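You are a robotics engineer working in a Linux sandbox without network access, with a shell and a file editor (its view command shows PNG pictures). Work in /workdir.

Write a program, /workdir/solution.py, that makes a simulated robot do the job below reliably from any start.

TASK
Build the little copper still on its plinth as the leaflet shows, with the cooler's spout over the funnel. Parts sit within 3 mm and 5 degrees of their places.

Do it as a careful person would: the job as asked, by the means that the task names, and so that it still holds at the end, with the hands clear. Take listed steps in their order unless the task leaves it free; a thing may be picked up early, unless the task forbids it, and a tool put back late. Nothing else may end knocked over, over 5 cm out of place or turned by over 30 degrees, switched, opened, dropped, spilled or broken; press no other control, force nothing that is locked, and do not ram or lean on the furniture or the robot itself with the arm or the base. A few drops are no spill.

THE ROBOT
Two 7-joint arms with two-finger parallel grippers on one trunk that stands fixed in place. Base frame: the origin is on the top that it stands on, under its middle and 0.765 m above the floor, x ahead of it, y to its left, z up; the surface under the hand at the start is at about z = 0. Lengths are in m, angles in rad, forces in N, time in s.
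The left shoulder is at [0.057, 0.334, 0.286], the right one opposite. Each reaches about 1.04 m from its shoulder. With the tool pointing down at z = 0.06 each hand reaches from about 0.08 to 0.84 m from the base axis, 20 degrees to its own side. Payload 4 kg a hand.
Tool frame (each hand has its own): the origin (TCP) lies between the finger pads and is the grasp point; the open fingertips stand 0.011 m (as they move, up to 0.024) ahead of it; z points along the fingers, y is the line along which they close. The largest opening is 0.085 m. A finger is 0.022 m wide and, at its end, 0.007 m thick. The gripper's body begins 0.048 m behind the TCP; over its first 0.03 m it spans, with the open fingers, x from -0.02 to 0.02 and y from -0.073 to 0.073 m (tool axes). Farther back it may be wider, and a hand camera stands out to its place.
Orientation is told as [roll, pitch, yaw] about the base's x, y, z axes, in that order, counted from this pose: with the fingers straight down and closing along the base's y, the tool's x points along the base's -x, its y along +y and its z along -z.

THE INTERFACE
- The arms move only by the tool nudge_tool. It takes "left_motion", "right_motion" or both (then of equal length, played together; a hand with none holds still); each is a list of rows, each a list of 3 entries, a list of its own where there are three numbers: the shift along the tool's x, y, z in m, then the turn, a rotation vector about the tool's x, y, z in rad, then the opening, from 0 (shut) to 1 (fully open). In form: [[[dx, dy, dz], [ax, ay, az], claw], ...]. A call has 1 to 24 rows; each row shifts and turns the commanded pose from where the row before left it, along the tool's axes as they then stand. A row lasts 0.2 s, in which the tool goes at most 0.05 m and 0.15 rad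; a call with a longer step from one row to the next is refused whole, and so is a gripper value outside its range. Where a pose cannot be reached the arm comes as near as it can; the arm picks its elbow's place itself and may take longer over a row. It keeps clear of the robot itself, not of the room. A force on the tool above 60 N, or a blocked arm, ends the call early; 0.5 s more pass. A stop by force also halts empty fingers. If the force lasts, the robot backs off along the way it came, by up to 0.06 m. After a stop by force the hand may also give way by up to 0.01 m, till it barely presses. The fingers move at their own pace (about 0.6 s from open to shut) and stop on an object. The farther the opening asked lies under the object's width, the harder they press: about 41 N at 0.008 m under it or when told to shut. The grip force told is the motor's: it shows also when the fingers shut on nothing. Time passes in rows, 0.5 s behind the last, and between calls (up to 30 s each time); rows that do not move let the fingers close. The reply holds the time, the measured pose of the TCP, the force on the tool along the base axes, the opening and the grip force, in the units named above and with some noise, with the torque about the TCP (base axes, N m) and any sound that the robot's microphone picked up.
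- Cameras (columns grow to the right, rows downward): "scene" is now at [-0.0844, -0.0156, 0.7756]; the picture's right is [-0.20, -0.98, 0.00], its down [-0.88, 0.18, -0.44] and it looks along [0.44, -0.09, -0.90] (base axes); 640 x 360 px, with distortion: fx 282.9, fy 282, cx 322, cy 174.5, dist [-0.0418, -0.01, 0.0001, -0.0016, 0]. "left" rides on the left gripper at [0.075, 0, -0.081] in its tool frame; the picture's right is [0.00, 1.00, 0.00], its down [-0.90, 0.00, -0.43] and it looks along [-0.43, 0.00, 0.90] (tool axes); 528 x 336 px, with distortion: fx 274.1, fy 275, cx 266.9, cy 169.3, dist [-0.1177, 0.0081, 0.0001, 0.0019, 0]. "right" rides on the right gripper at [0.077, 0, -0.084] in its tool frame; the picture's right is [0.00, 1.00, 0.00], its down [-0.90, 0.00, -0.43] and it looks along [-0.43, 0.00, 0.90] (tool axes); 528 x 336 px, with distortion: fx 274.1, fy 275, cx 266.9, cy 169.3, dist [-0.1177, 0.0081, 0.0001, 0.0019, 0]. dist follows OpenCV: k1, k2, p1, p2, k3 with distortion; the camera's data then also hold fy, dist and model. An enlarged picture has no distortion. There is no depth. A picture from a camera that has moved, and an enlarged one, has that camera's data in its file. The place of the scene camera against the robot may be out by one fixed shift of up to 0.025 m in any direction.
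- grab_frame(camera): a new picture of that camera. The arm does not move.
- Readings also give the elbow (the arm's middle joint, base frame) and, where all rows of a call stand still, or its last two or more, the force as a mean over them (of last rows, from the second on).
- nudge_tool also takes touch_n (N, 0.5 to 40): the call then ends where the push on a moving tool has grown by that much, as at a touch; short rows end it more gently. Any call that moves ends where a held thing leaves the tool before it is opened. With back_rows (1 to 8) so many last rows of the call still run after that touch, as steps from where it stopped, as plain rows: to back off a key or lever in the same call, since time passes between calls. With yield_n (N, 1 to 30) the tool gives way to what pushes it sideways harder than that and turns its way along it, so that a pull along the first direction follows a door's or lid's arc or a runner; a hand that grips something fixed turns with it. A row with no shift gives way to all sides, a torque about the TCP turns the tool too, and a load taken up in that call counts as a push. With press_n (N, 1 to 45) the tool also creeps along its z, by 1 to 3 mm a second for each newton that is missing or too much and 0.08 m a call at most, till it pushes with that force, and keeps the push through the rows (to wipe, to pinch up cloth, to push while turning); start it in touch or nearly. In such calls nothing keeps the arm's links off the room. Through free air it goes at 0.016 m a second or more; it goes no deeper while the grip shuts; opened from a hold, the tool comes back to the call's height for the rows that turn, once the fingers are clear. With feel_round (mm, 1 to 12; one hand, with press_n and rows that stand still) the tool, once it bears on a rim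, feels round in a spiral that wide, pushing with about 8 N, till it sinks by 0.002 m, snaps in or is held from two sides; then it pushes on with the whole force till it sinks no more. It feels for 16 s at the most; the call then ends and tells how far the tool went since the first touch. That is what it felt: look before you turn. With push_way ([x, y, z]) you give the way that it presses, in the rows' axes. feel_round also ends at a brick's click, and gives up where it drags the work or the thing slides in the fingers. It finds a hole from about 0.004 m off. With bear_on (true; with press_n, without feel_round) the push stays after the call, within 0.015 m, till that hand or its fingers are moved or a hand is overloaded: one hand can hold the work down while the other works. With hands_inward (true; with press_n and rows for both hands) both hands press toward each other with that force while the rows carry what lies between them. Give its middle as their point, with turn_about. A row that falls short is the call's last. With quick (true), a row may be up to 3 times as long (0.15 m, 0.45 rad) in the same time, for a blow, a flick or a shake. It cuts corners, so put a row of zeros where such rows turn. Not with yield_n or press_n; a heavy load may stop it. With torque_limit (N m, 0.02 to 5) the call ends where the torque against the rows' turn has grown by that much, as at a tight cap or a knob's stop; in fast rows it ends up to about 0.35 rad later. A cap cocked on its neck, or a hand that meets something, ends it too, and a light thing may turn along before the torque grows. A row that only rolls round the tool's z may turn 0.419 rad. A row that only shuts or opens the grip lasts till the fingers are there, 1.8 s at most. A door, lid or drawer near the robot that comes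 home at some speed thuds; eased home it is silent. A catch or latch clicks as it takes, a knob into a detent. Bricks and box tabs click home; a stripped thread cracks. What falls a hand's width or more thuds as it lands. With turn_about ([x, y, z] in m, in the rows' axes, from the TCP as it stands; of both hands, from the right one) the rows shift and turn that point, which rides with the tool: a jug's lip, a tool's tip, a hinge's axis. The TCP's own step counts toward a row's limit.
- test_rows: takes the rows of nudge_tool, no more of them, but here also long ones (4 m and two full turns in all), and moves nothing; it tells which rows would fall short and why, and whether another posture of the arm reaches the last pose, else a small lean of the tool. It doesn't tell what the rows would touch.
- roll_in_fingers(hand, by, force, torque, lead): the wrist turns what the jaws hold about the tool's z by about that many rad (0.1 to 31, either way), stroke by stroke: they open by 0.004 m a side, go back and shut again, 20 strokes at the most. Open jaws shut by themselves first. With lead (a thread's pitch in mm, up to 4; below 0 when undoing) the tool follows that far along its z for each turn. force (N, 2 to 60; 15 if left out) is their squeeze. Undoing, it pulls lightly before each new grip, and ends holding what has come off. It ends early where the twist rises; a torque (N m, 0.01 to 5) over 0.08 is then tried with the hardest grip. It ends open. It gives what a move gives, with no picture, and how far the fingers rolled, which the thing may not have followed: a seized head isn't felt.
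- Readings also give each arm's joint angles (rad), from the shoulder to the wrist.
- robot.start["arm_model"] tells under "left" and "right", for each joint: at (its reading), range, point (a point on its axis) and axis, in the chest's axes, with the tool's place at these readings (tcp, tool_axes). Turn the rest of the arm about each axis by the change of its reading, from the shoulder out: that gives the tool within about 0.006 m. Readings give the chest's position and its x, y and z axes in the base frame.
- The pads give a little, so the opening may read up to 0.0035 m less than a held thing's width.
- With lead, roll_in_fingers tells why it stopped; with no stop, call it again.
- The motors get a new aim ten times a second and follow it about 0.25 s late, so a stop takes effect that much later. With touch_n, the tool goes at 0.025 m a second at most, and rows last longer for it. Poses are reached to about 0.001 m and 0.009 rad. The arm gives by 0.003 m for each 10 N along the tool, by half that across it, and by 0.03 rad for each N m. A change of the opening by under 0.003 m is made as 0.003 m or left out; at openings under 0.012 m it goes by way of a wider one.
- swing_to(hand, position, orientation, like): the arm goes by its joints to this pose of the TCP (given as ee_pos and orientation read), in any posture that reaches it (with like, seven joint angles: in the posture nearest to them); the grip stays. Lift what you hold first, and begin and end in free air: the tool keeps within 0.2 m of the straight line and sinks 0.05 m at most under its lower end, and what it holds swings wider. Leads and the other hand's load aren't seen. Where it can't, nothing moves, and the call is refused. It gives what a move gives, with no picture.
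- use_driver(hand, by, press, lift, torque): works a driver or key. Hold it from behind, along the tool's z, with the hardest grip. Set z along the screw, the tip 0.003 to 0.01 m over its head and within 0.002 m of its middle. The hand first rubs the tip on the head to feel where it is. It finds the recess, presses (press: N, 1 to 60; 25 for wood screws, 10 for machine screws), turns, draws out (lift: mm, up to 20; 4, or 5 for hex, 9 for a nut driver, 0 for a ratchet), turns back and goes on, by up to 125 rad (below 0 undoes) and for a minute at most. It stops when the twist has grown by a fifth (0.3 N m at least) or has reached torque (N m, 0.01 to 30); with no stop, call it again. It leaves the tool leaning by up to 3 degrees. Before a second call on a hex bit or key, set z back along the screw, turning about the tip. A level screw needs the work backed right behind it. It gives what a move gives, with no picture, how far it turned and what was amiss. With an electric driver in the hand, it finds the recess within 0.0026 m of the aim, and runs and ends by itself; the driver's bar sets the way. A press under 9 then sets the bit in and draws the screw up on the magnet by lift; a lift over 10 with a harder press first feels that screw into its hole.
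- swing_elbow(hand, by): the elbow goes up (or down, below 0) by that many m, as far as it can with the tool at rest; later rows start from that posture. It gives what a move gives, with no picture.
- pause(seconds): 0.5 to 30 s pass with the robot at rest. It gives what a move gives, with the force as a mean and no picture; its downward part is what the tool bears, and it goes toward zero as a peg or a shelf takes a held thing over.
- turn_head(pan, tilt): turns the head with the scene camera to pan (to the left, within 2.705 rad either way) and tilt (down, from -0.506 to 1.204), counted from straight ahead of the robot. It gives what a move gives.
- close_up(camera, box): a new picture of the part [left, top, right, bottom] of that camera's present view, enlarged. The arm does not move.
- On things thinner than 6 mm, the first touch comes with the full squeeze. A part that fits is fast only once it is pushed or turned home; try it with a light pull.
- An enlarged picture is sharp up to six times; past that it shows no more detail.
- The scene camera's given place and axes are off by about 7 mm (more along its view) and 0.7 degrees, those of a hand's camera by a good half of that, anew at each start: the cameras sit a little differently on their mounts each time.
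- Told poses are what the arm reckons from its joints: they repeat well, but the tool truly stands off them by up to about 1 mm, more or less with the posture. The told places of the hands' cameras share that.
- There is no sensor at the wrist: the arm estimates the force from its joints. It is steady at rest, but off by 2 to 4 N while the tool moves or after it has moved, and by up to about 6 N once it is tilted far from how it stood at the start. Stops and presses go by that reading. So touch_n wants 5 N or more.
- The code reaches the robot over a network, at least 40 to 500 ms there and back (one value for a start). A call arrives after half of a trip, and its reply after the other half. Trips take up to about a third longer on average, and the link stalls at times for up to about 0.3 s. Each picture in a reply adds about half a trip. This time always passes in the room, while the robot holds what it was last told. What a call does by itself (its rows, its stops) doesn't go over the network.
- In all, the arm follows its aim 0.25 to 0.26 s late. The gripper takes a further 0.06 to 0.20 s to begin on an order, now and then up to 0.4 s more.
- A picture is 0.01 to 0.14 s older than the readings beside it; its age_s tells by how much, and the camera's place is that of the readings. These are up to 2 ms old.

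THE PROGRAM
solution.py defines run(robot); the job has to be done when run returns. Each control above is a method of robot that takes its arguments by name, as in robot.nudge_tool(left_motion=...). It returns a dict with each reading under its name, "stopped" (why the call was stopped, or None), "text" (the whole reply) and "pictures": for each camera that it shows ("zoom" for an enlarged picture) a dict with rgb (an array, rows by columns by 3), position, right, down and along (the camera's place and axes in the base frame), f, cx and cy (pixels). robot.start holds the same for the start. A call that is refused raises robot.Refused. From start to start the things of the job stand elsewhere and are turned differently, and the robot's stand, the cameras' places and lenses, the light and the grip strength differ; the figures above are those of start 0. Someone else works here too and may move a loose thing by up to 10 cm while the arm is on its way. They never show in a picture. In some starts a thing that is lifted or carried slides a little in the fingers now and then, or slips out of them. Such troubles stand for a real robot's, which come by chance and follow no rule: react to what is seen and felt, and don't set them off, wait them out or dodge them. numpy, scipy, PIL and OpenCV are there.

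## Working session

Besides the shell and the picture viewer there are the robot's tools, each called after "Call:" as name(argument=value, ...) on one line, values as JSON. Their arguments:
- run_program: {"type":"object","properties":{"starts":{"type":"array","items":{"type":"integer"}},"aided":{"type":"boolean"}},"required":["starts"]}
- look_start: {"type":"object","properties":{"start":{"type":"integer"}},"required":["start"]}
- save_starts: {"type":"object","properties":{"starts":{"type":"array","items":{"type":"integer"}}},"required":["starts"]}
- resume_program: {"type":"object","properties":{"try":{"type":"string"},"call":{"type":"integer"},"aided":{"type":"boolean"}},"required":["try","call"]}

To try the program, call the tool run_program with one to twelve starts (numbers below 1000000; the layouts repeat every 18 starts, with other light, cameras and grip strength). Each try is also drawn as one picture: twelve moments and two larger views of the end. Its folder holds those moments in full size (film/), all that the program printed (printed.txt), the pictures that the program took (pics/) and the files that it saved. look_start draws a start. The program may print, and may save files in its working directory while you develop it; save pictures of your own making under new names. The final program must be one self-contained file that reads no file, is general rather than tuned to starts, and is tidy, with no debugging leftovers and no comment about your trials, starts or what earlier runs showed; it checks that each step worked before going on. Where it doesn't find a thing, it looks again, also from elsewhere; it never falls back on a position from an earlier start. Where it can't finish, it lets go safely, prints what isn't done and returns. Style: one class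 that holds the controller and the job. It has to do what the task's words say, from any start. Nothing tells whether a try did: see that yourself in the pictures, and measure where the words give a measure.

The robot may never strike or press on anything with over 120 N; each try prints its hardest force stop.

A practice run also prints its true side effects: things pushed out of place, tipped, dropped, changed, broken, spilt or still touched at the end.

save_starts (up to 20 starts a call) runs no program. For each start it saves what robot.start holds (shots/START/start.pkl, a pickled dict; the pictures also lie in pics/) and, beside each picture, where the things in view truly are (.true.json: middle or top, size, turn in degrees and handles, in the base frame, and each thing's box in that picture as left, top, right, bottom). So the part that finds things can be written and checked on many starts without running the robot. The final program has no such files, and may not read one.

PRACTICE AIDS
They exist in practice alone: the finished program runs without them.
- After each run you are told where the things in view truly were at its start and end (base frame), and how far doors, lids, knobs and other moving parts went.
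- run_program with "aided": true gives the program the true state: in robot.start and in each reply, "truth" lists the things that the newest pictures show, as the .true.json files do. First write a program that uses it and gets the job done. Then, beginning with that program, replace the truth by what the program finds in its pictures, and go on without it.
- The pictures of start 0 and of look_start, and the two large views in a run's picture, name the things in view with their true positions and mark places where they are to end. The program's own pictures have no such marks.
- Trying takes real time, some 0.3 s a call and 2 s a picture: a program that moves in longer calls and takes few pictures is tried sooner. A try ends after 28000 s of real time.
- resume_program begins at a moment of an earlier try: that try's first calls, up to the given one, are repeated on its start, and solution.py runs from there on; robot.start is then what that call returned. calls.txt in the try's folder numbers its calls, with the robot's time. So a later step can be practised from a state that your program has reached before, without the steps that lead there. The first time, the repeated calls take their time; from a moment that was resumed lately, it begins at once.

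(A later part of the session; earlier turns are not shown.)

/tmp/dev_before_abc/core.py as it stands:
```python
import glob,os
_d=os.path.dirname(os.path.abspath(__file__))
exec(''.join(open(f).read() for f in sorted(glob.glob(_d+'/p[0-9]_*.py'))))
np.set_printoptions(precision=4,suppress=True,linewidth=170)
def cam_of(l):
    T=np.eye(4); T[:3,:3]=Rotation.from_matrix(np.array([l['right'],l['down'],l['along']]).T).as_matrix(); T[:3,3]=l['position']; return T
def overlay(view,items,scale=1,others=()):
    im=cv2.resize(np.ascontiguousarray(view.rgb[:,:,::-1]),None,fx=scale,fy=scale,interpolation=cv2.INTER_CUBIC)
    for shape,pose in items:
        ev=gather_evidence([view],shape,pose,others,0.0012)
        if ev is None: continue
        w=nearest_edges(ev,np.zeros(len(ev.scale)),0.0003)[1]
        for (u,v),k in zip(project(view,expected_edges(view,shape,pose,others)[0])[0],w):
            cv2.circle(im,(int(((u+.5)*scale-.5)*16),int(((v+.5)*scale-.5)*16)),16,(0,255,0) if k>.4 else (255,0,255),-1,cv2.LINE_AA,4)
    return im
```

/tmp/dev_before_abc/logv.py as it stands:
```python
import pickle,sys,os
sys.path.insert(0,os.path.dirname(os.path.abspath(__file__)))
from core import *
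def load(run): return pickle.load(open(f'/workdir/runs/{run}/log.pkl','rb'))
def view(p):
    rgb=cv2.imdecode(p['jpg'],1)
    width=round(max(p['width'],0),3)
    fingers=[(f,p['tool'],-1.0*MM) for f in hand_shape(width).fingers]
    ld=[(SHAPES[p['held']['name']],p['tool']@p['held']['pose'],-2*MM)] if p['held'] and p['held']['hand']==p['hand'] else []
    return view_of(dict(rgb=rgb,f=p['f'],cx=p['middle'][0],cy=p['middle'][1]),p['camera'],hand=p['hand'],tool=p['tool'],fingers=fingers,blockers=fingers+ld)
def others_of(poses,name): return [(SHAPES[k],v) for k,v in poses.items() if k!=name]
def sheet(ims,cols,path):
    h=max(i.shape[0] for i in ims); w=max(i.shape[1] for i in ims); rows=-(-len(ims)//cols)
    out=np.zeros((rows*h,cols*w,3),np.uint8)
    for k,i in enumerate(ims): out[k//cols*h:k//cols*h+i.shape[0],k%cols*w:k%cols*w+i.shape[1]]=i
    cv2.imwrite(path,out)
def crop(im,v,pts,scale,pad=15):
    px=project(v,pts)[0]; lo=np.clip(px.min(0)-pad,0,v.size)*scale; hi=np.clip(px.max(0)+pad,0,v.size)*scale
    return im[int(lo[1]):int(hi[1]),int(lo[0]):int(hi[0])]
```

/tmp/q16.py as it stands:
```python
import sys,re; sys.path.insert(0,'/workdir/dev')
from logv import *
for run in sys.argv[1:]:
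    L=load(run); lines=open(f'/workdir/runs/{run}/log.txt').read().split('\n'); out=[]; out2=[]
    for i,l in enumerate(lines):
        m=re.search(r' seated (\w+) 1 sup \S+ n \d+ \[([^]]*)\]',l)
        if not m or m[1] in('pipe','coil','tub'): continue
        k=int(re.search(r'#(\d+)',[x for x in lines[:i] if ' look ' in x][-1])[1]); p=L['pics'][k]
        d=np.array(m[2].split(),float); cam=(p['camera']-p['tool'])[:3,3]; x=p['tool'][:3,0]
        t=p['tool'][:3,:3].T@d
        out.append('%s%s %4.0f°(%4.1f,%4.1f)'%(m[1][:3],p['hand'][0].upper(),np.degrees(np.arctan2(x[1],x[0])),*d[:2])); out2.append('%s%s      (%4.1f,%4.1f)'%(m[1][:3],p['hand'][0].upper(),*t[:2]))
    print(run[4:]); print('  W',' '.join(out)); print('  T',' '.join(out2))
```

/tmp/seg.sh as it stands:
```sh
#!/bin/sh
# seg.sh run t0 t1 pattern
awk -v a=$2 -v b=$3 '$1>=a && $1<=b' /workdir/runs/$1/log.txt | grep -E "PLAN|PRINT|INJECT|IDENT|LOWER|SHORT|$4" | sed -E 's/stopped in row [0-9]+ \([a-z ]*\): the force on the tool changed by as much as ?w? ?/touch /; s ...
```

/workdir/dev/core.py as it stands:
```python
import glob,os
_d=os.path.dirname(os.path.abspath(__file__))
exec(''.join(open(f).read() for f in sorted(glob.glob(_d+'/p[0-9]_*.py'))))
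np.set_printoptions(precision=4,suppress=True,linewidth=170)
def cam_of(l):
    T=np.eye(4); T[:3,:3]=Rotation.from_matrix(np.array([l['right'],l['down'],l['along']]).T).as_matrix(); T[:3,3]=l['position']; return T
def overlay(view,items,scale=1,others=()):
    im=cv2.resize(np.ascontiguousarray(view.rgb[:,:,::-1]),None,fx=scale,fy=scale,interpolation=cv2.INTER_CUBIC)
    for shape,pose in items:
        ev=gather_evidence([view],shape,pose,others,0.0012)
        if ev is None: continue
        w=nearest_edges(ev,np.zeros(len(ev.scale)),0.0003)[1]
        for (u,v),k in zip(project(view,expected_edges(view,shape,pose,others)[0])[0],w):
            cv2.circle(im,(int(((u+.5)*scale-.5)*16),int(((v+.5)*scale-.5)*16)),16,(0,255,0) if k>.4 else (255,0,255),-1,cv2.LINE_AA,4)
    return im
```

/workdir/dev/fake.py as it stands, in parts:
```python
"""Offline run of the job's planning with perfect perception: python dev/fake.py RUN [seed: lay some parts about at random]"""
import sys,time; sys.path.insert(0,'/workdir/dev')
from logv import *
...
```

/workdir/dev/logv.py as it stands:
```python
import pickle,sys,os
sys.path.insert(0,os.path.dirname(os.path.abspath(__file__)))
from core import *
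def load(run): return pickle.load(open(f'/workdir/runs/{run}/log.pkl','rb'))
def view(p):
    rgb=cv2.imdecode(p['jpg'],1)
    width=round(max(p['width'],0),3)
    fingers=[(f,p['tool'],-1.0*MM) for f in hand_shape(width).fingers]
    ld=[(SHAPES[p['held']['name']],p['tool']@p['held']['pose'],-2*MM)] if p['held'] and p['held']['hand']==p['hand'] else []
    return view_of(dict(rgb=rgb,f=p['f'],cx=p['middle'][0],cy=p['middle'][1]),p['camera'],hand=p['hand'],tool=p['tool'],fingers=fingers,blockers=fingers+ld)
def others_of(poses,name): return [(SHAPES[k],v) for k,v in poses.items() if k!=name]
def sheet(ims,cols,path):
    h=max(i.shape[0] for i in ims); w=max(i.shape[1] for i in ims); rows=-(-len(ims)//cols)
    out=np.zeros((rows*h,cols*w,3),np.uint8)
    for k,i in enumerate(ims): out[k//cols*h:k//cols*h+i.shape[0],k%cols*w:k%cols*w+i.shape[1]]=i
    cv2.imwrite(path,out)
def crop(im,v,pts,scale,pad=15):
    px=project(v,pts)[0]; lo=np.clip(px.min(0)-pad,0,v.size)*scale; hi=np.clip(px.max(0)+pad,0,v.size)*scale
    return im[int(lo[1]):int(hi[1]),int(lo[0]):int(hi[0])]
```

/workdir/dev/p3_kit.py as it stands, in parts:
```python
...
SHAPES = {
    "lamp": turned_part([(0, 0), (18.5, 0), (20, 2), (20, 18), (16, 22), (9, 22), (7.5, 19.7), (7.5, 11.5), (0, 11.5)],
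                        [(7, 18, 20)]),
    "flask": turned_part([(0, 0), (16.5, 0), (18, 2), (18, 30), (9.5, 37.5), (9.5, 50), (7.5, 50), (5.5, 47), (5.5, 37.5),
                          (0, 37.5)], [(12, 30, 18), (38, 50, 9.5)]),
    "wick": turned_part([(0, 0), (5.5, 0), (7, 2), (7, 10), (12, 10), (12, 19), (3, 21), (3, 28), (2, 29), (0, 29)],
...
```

Call:
run_program(starts=[43,46,49,50,51,52])

```text
start 43: the program ran to its end; ended at 247 s after 102 calls; force stops 0; side effects: none; picture: runs/027_start43/film.png
truly, at the start (base frame, m): copper still plinth middle [0.275, -0.096, 0.015], turned -91.0 degrees; spirit lamp middle [0.184, 0.14, 0.019], turned 17.0 degrees; wick holder middle [0.323, 0.203, 0.023], turned -175.0 degrees; still stove middle [0.162, 0.279, 0.032], turned 50.0 degrees; still boiler middle [0.435, 0.281, 0.046], turned 82.0 degrees; still seal ring middle [0.294, 0.287, 0.013], turned 131.0 degrees; still column middle [0.271, 0.098, 0.031], turned 174.0 degrees; lavender basket middle [0.366, 0.14, 0.034], turned 88.0 degrees; still head middle [0.331, -0.304, 0.038], turned -91.0 degrees; lavender water flask middle [0.229, -0.272, 0.033], turned 66.0 degrees; tiny enamel funnel middle [0.351, -0.386, 0.023], turned -142.0 degrees; cooler pedestal middle [0.208, -0.482, 0.048], turned 78.0 degrees; little cooler tub middle [0.308, -0.476, 0.042], turned 33.0 degrees; cooling coil middle [0.234, -0.374, 0.045], turned 0.0 degrees; swan neck pipe middle [0.414, -0.379, 0.051], turned -91.0 degrees; still thermometer middle [0.407, 0.078, 0.02], turned 10.0 degrees
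truly, at the end (base frame, m): copper still plinth middle [0.275, -0.096, 0.015], turned -91.0 degrees; spirit lamp middle [0.299, -0.031, 0.033], turned 16.0 degrees; wick holder middle [0.323, 0.203, 0.023], turned -175.0 degrees; still stove middle [0.162, 0.279, 0.032], turned 50.0 degrees; still boiler middle [0.435, 0.281, 0.046], turned 82.0 degrees; still seal ring middle [0.294, 0.287, 0.013], turned 131.0 degrees; still column middle [0.271, 0.098, 0.031], turned 174.0 degrees; lavender basket middle [0.366, 0.14, 0.034], turned 88.0 degrees; still head middle [0.331, -0.304, 0.038], turned -91.0 degrees; lavender water flask middle [0.235, -0.269, 0.033], turned 72.0 degrees; cooler pedestal middle [0.208, -0.482, 0.048], turned 78.0 degrees; little cooler tub middle [0.308, -0.476, 0.042], turned 33.0 degrees; cooling coil middle [0.234, -0.374, 0.045], turned 0.0 degrees; swan neck pipe middle [0.414, -0.379, 0.051], turned -91.0 degrees; still thermometer middle [0.407, 0.078, 0.02], turned 10.0 degrees; right little copper still parts board middle [0.299, -0.377, 0.035], turned -91.0 degrees
242 the flask is not seen in the fingers
242 the flask is not seen in the fingers
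242 the flask is not seen in the fingers
242 the flask is not seen in the fingers
242 the flask is not seen in the fingers
242 the flask is not seen in the fingers
242 the flask is not seen in the fingers
^^^^
  File "solution.py", line 1365, in go
    return self.move(hand, [pose], step, **options)
           ~~~~~~~~~^^^^^^^^^^^^^^^^^^^^^^^^^^^^^^^
  File "solution.py", line 1867, in g
    r=f(self,*a,**k); after(self,r,ctx,*a,**k); return r
  File "solution.py", line 1359, in move
    raise RuntimeError(f"the {name} slipped out of the fingers")
RuntimeError: the flask slipped out of the fingers

built 1 sim 246 real 616

start 46: the program ran to its end; ended at 900 s after 510 calls; force stops 0; side effects: none; picture: runs/027_start46/film.png
truly, at the start (base frame, m): copper still plinth middle [0.278, 0.018, 0.015], turned -96.0 degrees; spirit lamp middle [0.237, 0.208, 0.019], turned 7.0 degrees; wick holder middle [0.201, 0.281, 0.023], turned -91.0 degrees; still stove middle [0.208, 0.359, 0.035], turned -91.0 degrees; still boiler middle [0.448, 0.33, 0.046], turned 37.0 degrees; still seal ring middle [0.297, 0.357, 0.013], turned -91.0 degrees; still column middle [0.318, 0.211, 0.031], turned -4.0 degrees; lavender basket middle [0.395, 0.215, 0.034], turned -91.0 degrees; still head middle [0.273, -0.191, 0.038], turned -111.0 degrees; lavender water flask middle [0.163, -0.299, 0.033], turned 121.0 degrees; tiny enamel funnel middle [0.344, -0.215, 0.023], turned -9.0 degrees; cooler pedestal middle [0.188, -0.376, 0.048], turned -71.0 degrees; little cooler tub middle [0.314, -0.353, 0.042], turned -76.0 degrees; cooling coil middle [0.271, -0.272, 0.045], turned -91.0 degrees; swan neck pipe middle [0.414, -0.279, 0.051], turned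 -91.0 degrees; still thermometer middle [0.245, 0.261, 0.02], turned -147.0 degrees
truly, at the end (base frame, m): copper still plinth middle [0.278, 0.018, 0.015], turned -96.0 degrees; still stove middle [0.307, 0.081, 0.049], turned -97.0 degrees; still boiler middle [0.306, 0.081, 0.106], turned 32.0 degrees; still seal ring middle [0.307, 0.082, 0.13], turned -97.0 degrees; still column middle [0.306, 0.081, 0.157], turned -10.0 degrees; lavender basket middle [0.306, 0.081, 0.169], turned -97.0 degrees; still head middle [0.306, 0.081, 0.203], turned -118.0 degrees; lavender water flask middle [0.235, -0.053, 0.047], turned 115.0 degrees; tiny enamel funnel middle [0.235, -0.052, 0.075], turned -15.0 degrees; cooler pedestal middle [0.292, -0.058, 0.062], turned -76.0 degrees; little cooler tub middle [0.277, -0.057, 0.128], turned -96.0 degrees; cooling coil middle [0.293, -0.058, 0.143], turned -95.0 degrees; swan neck pipe middle [0.3, 0.011, 0.212], turned -95.0 degrees; still thermometer middle [0.307, 0.081, 0.251], turned -78.0 degrees
900 The still is built.
built 15 sim 900 real 1413

start 49: the program ran to its end; ended at 1048 s after 575 calls; force stops 0; side effects: none; picture: runs/027_start49/film.png
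truly, at the start (base frame, m): copper still plinth middle [0.275, 0.054, 0.015], turned -91.0 degrees; spirit lamp middle [0.232, 0.226, 0.019], turned 98.0 degrees; wick holder middle [0.211, 0.284, 0.023], turned -5.0 degrees; still boiler middle [0.425, 0.39, 0.046], turned 107.0 degrees; still seal ring middle [0.297, 0.45, 0.011], turned 107.0 degrees; still column middle [0.297, 0.259, 0.031], turned -91.0 degrees; lavender basket middle [0.392, 0.233, 0.034], turned -5.0 degrees; still head middle [0.326, -0.147, 0.038], turned -89.0 degrees; lavender water flask middle [0.246, -0.119, 0.033], turned -36.0 degrees; tiny enamel funnel middle [0.159, -0.211, 0.023], turned 172.0 degrees; cooler pedestal middle [0.174, -0.315, 0.048], turned 120.0 degrees; little cooler tub middle [0.292, -0.318, 0.042], turned 106.0 degrees; cooling coil middle [0.27, -0.218, 0.045], turned -89.0 degrees; swan neck pipe middle [0.413, -0.219, 0.051], turned -89.0 degrees; still thermometer middle [0.254, 0.35, 0.02], turned 137.0 degrees; little copper still leaflet middle [0.545, 0.048, 0.133], turned -90.0 degrees
truly, at the end (base frame, m): copper still plinth middle [0.275, 0.054, 0.015], turned -91.0 degrees; still stove middle [0.298, 0.118, 0.049], turned 134.0 degrees; still boiler middle [0.299, 0.119, 0.106], turned 106.0 degrees; still seal ring middle [0.298, 0.119, 0.13], turned 76.0 degrees; still column middle [0.298, 0.118, 0.157], turned -92.0 degrees; lavender basket middle [0.299, 0.118, 0.169], turned -6.0 degrees; still head middle [0.298, 0.118, 0.203], turned -90.0 degrees; lavender water flask middle [0.237, -0.02, 0.047], turned -38.0 degrees; tiny enamel funnel middle [0.238, -0.02, 0.075], turned 171.0 degrees; cooler pedestal middle [0.296, -0.021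, 0.062], turned 119.0 degrees; little cooler tub middle [0.279, -0.021, 0.128], turned -90.0 degrees; cooling coil middle [0.294, -0.022, 0.143], turned -90.0 degrees; swan neck pipe middle [0.296, 0.049, 0.212], turned -92.0 degrees; still thermometer middle [0.299, 0.119, 0.251], turned -137.0 degrees
406 the left arm fell short of where it was sent
1048 The still is built.
built 15 sim 1048 real 1539

start 50: the program ran to its end; ended at 1079 s after 550 calls; force stops 0; side effects: none; picture: runs/027_start50/film.png
truly, at the start (base frame, m): copper still plinth middle [0.281, 0.01, 0.015], turned -90.0 degrees; spirit lamp middle [0.231, 0.215, 0.019], turned -87.0 degrees; wick holder middle [0.262, 0.286, 0.023], turned -111.0 degrees; still stove middle [0.198, 0.369, 0.035], turned 120.0 degrees; still boiler middle [0.453, 0.351, 0.046], turned -155.0 degrees; still seal ring middle [0.297, 0.37, 0.013], turned 14.0 degrees; still column middle [0.338, 0.2, 0.031], turned 48.0 degrees; lavender basket middle [0.419, 0.236, 0.034], turned -87.0 degrees; still head middle [0.339, -0.258, 0.038], turned -2.0 degrees; lavender water flask middle [0.163, -0.174, 0.033], turned -37.0 degrees; tiny enamel funnel middle [0.189, -0.269, 0.023], turned -91.0 degrees; cooler pedestal middle [0.182, -0.424, 0.022], turned 0.0 degrees; little cooler tub middle [0.314, -0.353, 0.042], turned -76.0 degrees; cooling coil middle [0.258, -0.219, 0.045], turned 9.0 degrees; swan neck pipe middle [0.414, -0.279, 0.051], turned -91.0 degrees; still thermometer middle [0.332, 0.297, 0.02], turned -77.0 degrees
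truly, at the end (base frame, m): copper still plinth middle [0.281, 0.01, 0.015], turned -90.0 degrees; still stove middle [0.302, 0.075, 0.049], turned 105.0 degrees; still boiler middle [0.302, 0.074, 0.106], turned -155.0 degrees; still seal ring middle [0.301, 0.074, 0.13], turned 14.0 degrees; still column middle [0.302, 0.075, 0.157], turned 48.0 degrees; lavender basket middle [0.302, 0.074, 0.169], turned -87.0 degrees; still head middle [0.302, 0.074, 0.203], turned -2.0 degrees; lavender water flask middle [0.245, -0.066, 0.047], turned -36.0 degrees; tiny enamel funnel middle [0.245, -0.066, 0.075], turned -95.0 degrees; cooler pedestal middle [0.303, -0.064, 0.062], turned -130.0 degrees; little cooler tub middle [0.287, -0.065, 0.129], turned -90.0 degrees; cooling coil middle [0.303, -0.066, 0.143], turned -90.0 degrees; swan neck pipe middle [0.302, 0.005, 0.212], turned -90.0 degrees; still thermometer middle [0.303, 0.075, 0.251], turned -3.0 degrees
1079 The still is built.
built 15 sim 1079 real 1758

start 51: the program ran to its end; ended at 830 s after 498 calls; force stops 0; side effects: none; picture: runs/027_start51/film.png
truly, at the start (base frame, m): copper still plinth middle [0.327, 0.001, 0.015], turned -105.0 degrees; spirit lamp middle [0.205, 0.21, 0.019], turned -91.0 degrees; wick holder middle [0.201, 0.281, 0.023], turned -91.0 degrees; still stove middle [0.208, 0.411, 0.032], turned -178.0 degrees; still boiler middle [0.411, 0.36, 0.046], turned 66.0 degrees; still seal ring middle [0.298, 0.357, 0.013], turned -91.0 degrees; still column middle [0.297, 0.209, 0.031], turned -91.0 degrees; lavender basket middle [0.393, 0.196, 0.034], turned -125.0 degrees; still head middle [0.353, -0.256, 0.038], turned -16.0 degrees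; lavender water flask middle [0.237, -0.202, 0.033], turned 103.0 degrees; tiny enamel funnel middle [0.159, -0.187, 0.015], turned -132.0 degrees; cooler pedestal middle [0.209, -0.378, 0.048], turned 103.0 degrees; little cooler tub middle [0.32, -0.371, 0.042], turned 174.0 degrees; cooling coil middle [0.271, -0.272, 0.045], turned -91.0 degrees; swan neck pipe middle [0.414, -0.279, 0.051], turned -91.0 degrees; still thermometer middle [0.276, 0.282, 0.02], turned -91.0 degrees
truly, at the end (base frame, m): copper still plinth middle [0.327, 0.001, 0.015], turned -105.0 degrees; still stove middle [0.365, 0.058, 0.049], turned -177.0 degrees; still boiler middle [0.364, 0.058, 0.106], turned 67.0 degrees; still seal ring middle [0.364, 0.058, 0.13], turned -91.0 degrees; still column middle [0.365, 0.058, 0.157], turned -91.0 degrees; lavender basket middle [0.365, 0.058, 0.169], turned -124.0 degrees; still head middle [0.365, 0.059, 0.203], turned -16.0 degrees; lavender water flask middle [0.274, -0.063, 0.047], turned 103.0 degrees; tiny enamel funnel middle [0.274, -0.063, 0.075], turned -136.0 degrees; cooler pedestal middle [0.329, -0.077, 0.062], turned 103.0 degrees; little cooler tub middle [0.313, -0.073, 0.128], turned -105.0 degrees; cooling coil middle [0.328, -0.076, 0.143], turned -105.0 degrees; swan neck pipe middle [0.346, -0.009, 0.212], turned -106.0 degrees; still thermometer middle [0.365, 0.058, 0.251], turned -16.0 degrees
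830 The still is built.
built 15 sim 830 real 1335

start 52: the program ran to its end; ended at 1082 s after 565 calls; force stops 0; side effects: none; picture: runs/027_start52/film.png
truly, at the start (base frame, m): copper still plinth middle [0.279, 0.009, 0.015], turned -97.0 degrees; spirit lamp middle [0.223, 0.226, 0.019], turned -93.0 degrees; wick holder middle [0.195, 0.277, 0.023], turned -90.0 degrees; still stove middle [0.202, 0.344, 0.035], turned -46.0 degrees; still boiler middle [0.426, 0.378, 0.046], turned -63.0 degrees; still seal ring middle [0.314, 0.399, 0.013], turned 170.0 degrees; still column middle [0.313, 0.203, 0.031], turned 38.0 degrees; lavender basket middle [0.413, 0.226, 0.034], turned -93.0 degrees; still head middle [0.331, -0.204, 0.038], turned -91.0 degrees; lavender water flask middle [0.22, -0.18, 0.033], turned -58.0 degrees; tiny enamel funnel middle [0.204, -0.248, 0.023], turned 109.0 degrees; cooler pedestal middle [0.175, -0.381, 0.048], turned 164.0 degrees; little cooler tub middle [0.277, -0.392, 0.042], turned 23.0 degrees; cooling coil middle [0.271, -0.272, 0.045], turned -91.0 degrees; swan neck pipe middle [0.414, -0.279, 0.051], turned -91.0 degrees; still thermometer middle [0.317, 0.304, 0.02], turned 78.0 degrees
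truly, at the end (base frame, m): copper still plinth middle [0.279, 0.009, 0.015], turned -97.0 degrees; still stove middle [0.309, 0.071, 0.049], turned -53.0 degrees; still boiler middle [0.309, 0.071, 0.106], turned -69.0 degrees; still seal ring middle [0.309, 0.071, 0.13], turned 164.0 degrees; still column middle [0.309, 0.07, 0.157], turned 32.0 degrees; lavender basket middle [0.309, 0.071, 0.169], turned -99.0 degrees; still head middle [0.309, 0.071, 0.203], turned -109.0 degrees; lavender water flask middle [0.235, -0.062, 0.047], turned -63.0 degrees; tiny enamel funnel middle [0.235, -0.062, 0.075], turned 102.0 degrees; cooler pedestal middle [0.292, -0.069, 0.062], turned 158.0 degrees; little cooler tub middle [0.276, -0.066, 0.129], turned -96.0 degrees; cooling coil middle [0.293, -0.068, 0.143], turned -96.0 degrees; swan neck pipe middle [0.301, 0.002, 0.212], turned -97.0 degrees; still thermometer middle [0.309, 0.073, 0.251], turned 129.0 degrees
792 the head slipped out of the fingers
1081 The still is built.
built 15 sim 1081 real 1598
```

```bash
cd /workdir; tail -50 runs/027_start43/log.txt | cut -c1-220 | grep -v '^ *File\|^    \|^Trace' | head -44; cat > /tmp/v1.py <<'E'
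import sys; sys.path.insert(0,'/workdir/dev')
from logv import *
L=load(sys.argv[1]); ims=[]
for k in map(int,sys.argv[2:]):
    p=L['pics'][k]; v=view(p)
    im=overlay(v,[(SHAPES[p['held']['name']],p['tool']@p['held']['pose'])]) if p['held'] else np.ascontiguousarray(v.rgb[:,:,::-1])
    cv2.putText(im,'#%d w%.1f'%(k,p['width']*1000),(5,15),0,0.5,(0,255,255),1); ims.append(im)
sheet(ims,3,'/tmp/v1.png')
E
python /tmp/v1.py 027_start43 -9 -8 -7
```

```text
 229.9 c86  loose flask sup 0.74 n 259 [0.09 0.19 0.  ] [ 0. -0. -0.] tilt 0.0 
 232.0 c87   move l 1  ok z 105.6 err [0.08 0.48 0.15] [-0.68 -2.54 -1.61] F [-0.5  0.4  1. ] w 52.4/0 q [1.2, 0.9, -0.3, 1.0, 0.2, 1.2, -0.1]
 233.5 c88   move l 1 touch ok z 85.8 err [-0.42  0.28 -0.64] [ 1.26 -2.03 -1.61] F [0.9 1.  1. ] w 52.4/0 q [1.2, 1.0, -0.3, 1.1, 0.2, 1.1, -0.1]
 233.5 c89   look l #29 f 580 rerr [-0.13 -0.86 -0.3   0.14  2.05  1.87]
 233.5 c89  loose flask sup 0.75 n 256 [-0.13 -0.25  0.  ] [-0. -0. -0.] tilt 0.0 
 236.4 c90   move l 2 touch ok z 55.7 err [-0.43  0.69  0.2 ] [ 1.78 -1.46 -1.46] F [ 0.5 -0.1  1.3] w 52.4/0 q [1.2, 1.0, -0.3, 1.1, 0.3, 1.1, -0.1]
 237.9 c91   move l 1 touch ok z 45.8 err [-0.23 -0.21  0.3 ] [ 1.78 -1.46 -1.46] F [0.1 0.9 0.8] w 52.4/0 q [1.2, 1.0, -0.3, 1.1, 0.3, 1.1, -0.1]
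 239.5 c92   move l 2  ok z 45.9 err [-0.09 -0.08  0.22] [ 1.24 -1.02 -1.02] F [0.3 0.6 1.1] w 35.5/29 q [1.2, 1.0, -0.3, 1.1, 0.3, 1.1, -0.1]
 241.0 c93   move l 1  ok z 61.4 err [-0.03 -0.11 -0.1 ] [ 1.78 -1.46 -1.46] F [-0.5  1.2 -1.7] w 35.5/28 q [1.2, 1.0, -0.3, 1.1, 0.3, 1.1, -0.1]
 242.4 c94   move l 1  ok z 106.0 err [ 0.17 -0.31  0.5 ] [ 1.78 -1.46 -1.46] F [ 0.2  0.2 -0.1] w 35.5/0 q [1.2, 0.9, -0.3, 1.0, 0.2, 1.2, -0.1]
 242.4 c95   look l #30 f 566 rerr [-0.23 -0.69  0.16  0.88  2.21  1.63]
 242.4 c95  held flask sup 0.14 n 198 [ 0.08  0.72 -0.02] [ 0.15 -0.28  0.  ] 
 242.4 c95 PRINT the flask is not seen in the fingers
 242.4 c96   look l #31 f 566 rerr [-0.21 -0.83  0.52  0.44  2.01  1.53]
 242.4 c96  held flask sup 0.15 n 198 [-0.19  0.74 -0.19] [ 0.13 -0.7   0.  ] 
 242.4 c96 PRINT the flask is not seen in the fingers
 242.4 c97   look l #32 f 566 rerr [-0.21 -0.84  0.61  0.35  2.    1.53]
 242.4 c97  held flask sup 0.15 n 199 [-0.19  0.76 -0.18] [ 0.14 -0.59  0.  ] 
 242.4 c97 PRINT the flask is not seen in the fingers
 242.4 c98   look l #33 f 566 rerr [-0.22 -0.83  0.52  0.42  2.11  1.55]
 242.4 c98  held flask sup 0.14 n 199 [-0.18  0.76 -0.17] [ 0.15 -0.68  0.  ] 
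 242.4 c98 PRINT the flask is not seen in the fingers
 242.4 c99   look l #34 f 566 rerr [-0.22 -0.83  0.52  0.42  2.11  1.55]
 242.4 c99  held flask sup 0.13 n 199 [1.01 0.6  0.65] [ 0.21 -0.62  0.  ] 
 242.4 c99 PRINT the flask is not seen in the fingers
 242.4 c100   look l #35 f 566 rerr [-0.21 -0.83  0.52  0.42  2.06  1.53]
 242.4 c100  held flask sup 0.16 n 199 [-0.19  0.77 -0.18] [ 0.11 -0.7   0.  ] 
 242.4 c100 PRINT the flask is not seen in the fingers
 242.4 c101   look l #36 f 566 rerr [-0.22 -0.83  0.52  0.42  2.11  1.55]
 242.4 c101  held flask sup 0.16 n 199 [-0.2   0.78 -0.19] [ 0.14 -0.63  0.  ] 
 242.4 c101 PRINT the flask is not seen in the fingers
 246.4 c102 Traceback (most recent call last):
RuntimeError: the flask slipped out of the fingers
```

```bash
cd /workdir && /tmp/seg.sh 027_start49 385 412 '.' 230 | head -30; python /tmp/q16.py 027_start46 027_start51 027_start52 | grep -v '^  W' | cut -c1-260
```

```text
 385.3 c197 move l 1 ok z 117.1 err [ 0.04 0.48 -0.17] [ 0.77 -1.34 -0.17] F [-0.6 -1.3 0.3] w 66.0/0 q [0.2, 0.6, -0.0, 1.9, -0.4, 1.1, -0.5]
 385.3 c198 look l #54 f 581 rerr [-0.39 1.05 -0.02 -0.05 -2.07 0.62]
 385.3 c198 standing stove sup 0.86 n 371 [ 0.31 -0.5 -0.01] [-0.02 -0.07 -0. ] 
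 385.3 c198 seated stove 1 sup 0.86 n 371 [ 0.31 -0.5 -0.01] [-0.02 -0.07 -0. ] True 
 385.3 c198 PLAN pedestal left cost 1.0 w 52 open 68 lean 0>0 goal [295.23 -22.03 21.99]
 391.0 c199 move l 19 ok z 162.0 err [ 0.91 -0.96 -0.96] [3.61 2.25 8.37] F [ 0.2 -0.5 1.4] w 66.0/0 q [1.4, 1.0, -0.1, 0.8, 0.1, 1.4, -0.9]
 392.1 c200 move l 2 ok z 162.2 err [ 0.56 -0.28 -0.19] [ 1.65 2.06 -3.13] F [-0.3 -0.2 0.2] w 69.1/0 q [1.4, 1.0, -0.1, 0.8, 0.1, 1.4, -0.9]
 392.1 c201 look l #55 f 212 rerr [ 0.13 0.71 0.12 -0.78 0.08 0.62]
 392.1 c201 unmoved tub 0.66/448, coil 0.54/633
 392.1 c202 look l #56 f 581 rerr [ 0.13 0.71 0.12 -0.85 0.12 0.61]
 392.1 c202 loose pedestal sup 0.70 n 485 [-0.34 -0.28 0. ] [ 0. -0.01 -0. ] tilt 0.0 
 393.8 c203 move l 1 ok z 153.3 err [ 0.96 -0.33 0.29] [ 3.53 0.67 -0.61] F [-0.4 -0.5 0.7] w 69.1/0 q [1.4, 1.0, -0.1, 0.8, 0.1, 1.4, -0.9]
 396.0 c204 move l 1 touch ok z 112.3 err [-0.45 -0.64 -0.29] [ 4.4 0.17 -0.61] F [ 0. -0.1 2. ] w 69.1/0 q [1.4, 1.0, -0.1, 0.9, 0.1, 1.3, -0.9]
 396.0 c205 look l #57 f 579 rerr [ 0.14 0.2 0.2 -0.35 -0.42 0.32]
 396.0 c205 loose pedestal sup 0.75 n 506 [ 0. 0.32 -0. ] [ 0. -0. -0.] tilt 0.0 
 397.8 c206 move l 2 touch ok z 103.3 err [ 0.44 -0.34 0.31] [-5.58 0.39 -0.33] F [ 0. -0.4 0.4] w 69.1/0 q [1.4, 1.0, -0.1, 0.9, 0.1, 1.2, -0.9]
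 399.3 c207 move l 1 touch ok z 93.1 err [-0.06 -0.24 0.11] [-3.35 0.25 -0.32] F [ 1. -0.9 1.8] w 69.1/0 q [1.4, 1.0, -0.1, 0.9, 0.1, 1.2, -0.9]
 400.7 c208 move l 2 ok z 93.3 err [-0.13 -0.1 0.24] [-4.08 1.18 -0.23] F [ 1. -1.1 2. ] w 51.5/26 q [1.4, 1.0, -0.1, 0.9, 0.1, 1.2, -0.9]
 402.1 c209 move l 1 ok z 108.6 err [-0.16 0.26 -0.39] [ 3.85 0.72 -0.32] F [-0.4 0. -1.8] w 51.5/26 q [1.4, 1.0, -0.1, 0.9, 0.1, 1.3, -0.9]
 403.4 c210 move l 1 ok z 153.3 err [0.34 0.36 0.31] [ 1.98 -0.51 1.68] F [-1. 0. 0.6] w 51.5/26 q [1.4, 1.0, -0.1, 0.8, 0.1, 1.4, -0.9]
 403.4 c211 look l #58 f 513 rerr [ 0.04 0.6 0.7 -0.33 -1.33 1.65]
 403.4 c211 held pedestal sup 0.79 n 502 [ 0.08 -0.34 0.07] [0.43 0.05 0. ] 
 404.7 c212 move l 14 SHORT None z 156.4 err [-121.07 -293.57 20.42] [ 2.06 0.31 20.6 ] F [-0.3 -0.8 -1.2] w 51.5/26 q [1.4, 1.0, -0.1, 0.8, 0.1, 1.4, -0.9]
 405.6 c213 move l 1 touch SHORT None z 156.1 err [ 0.08 0.04 -70.3 ] [0. 0. 0.] F [-0.3 -0.8 -0.9] w 51.5/26 q [1.4, 1.0, -0.1, 0.8, 0.1, 1.4, -0.9]
 405.6 c213 PRINT the left arm fell short of where it was sent
 405.6 c214 look l #59 f 513 rerr [-0.14 0.37 0.17 -0.64 -1.61 1.74]
 405.6 c214 held pedestal sup 0.80 n 502 [-0.01 -0.02 0.01] [ 0.03 -0.01 0. ] 
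 407.8 c215 move l 5 ok z 128.2 err [0.22 0.39 0.25] [2.27 0.67 0.26] F [-0.9 -0.2 -0.3] w 51.5/25 q [1.4, 1.0, -0.1, 0.8, 0.1, 1.3, -0.9]
 407.8 c216 look l #60 f 513 rerr [-0.06 0.57 0.08 -0.76 -1.31 1.48]
 407.8 c216 held pedestal sup 0.79 n 502 [-0. -0.01 0.01] [ 0.01 -0.01 -0. ] 
start46
  T lamR      (-0.2,-0.1) flaL      (-0.0, 0.0) wicR      ( 0.0,-0.2) funR      ( 0.6,-0.2) stoL      (-0.2, 0.2) pedR      (-0.0, 0.3) boiL      (-0.8, 0.3) seaL      ( 0.4,-0.3) colL      ( 0.6,-0.3) basL      ( 0.0,-0.1) heaR      (-0.2, 0.0) theL      ( 0.
start51
  T lamR      (-0.4,-0.4) flaR      (-0.3, 0.3) wicR      ( 0.2,-0.2) funR      ( 0.2, 0.2) stoL      ( 0.2, 0.2) pedR      (-0.3,-0.1) boiL      ( 0.3,-0.1) seaL      (-0.3,-0.2) colL      ( 0.4, 0.3) basL      (-0.4, 0.1) heaR      (-0.1, 0.2) theL      (-0.
start52
  T lamR      ( 0.2,-0.4) flaR      ( 0.2,-0.6) wicR      ( 0.1,-0.2) funL      ( 0.2, 0.0) stoL      ( 0.3, 0.1) pedR      ( 0.3, 0.1) boiL      ( 0.3,-0.0) seaL      ( 0.3,-0.0) colL      ( 0.3, 0.0) basL      (-0.1,-0.2) heaR      ( 0.1, 1.0) theL      ( 3.
```

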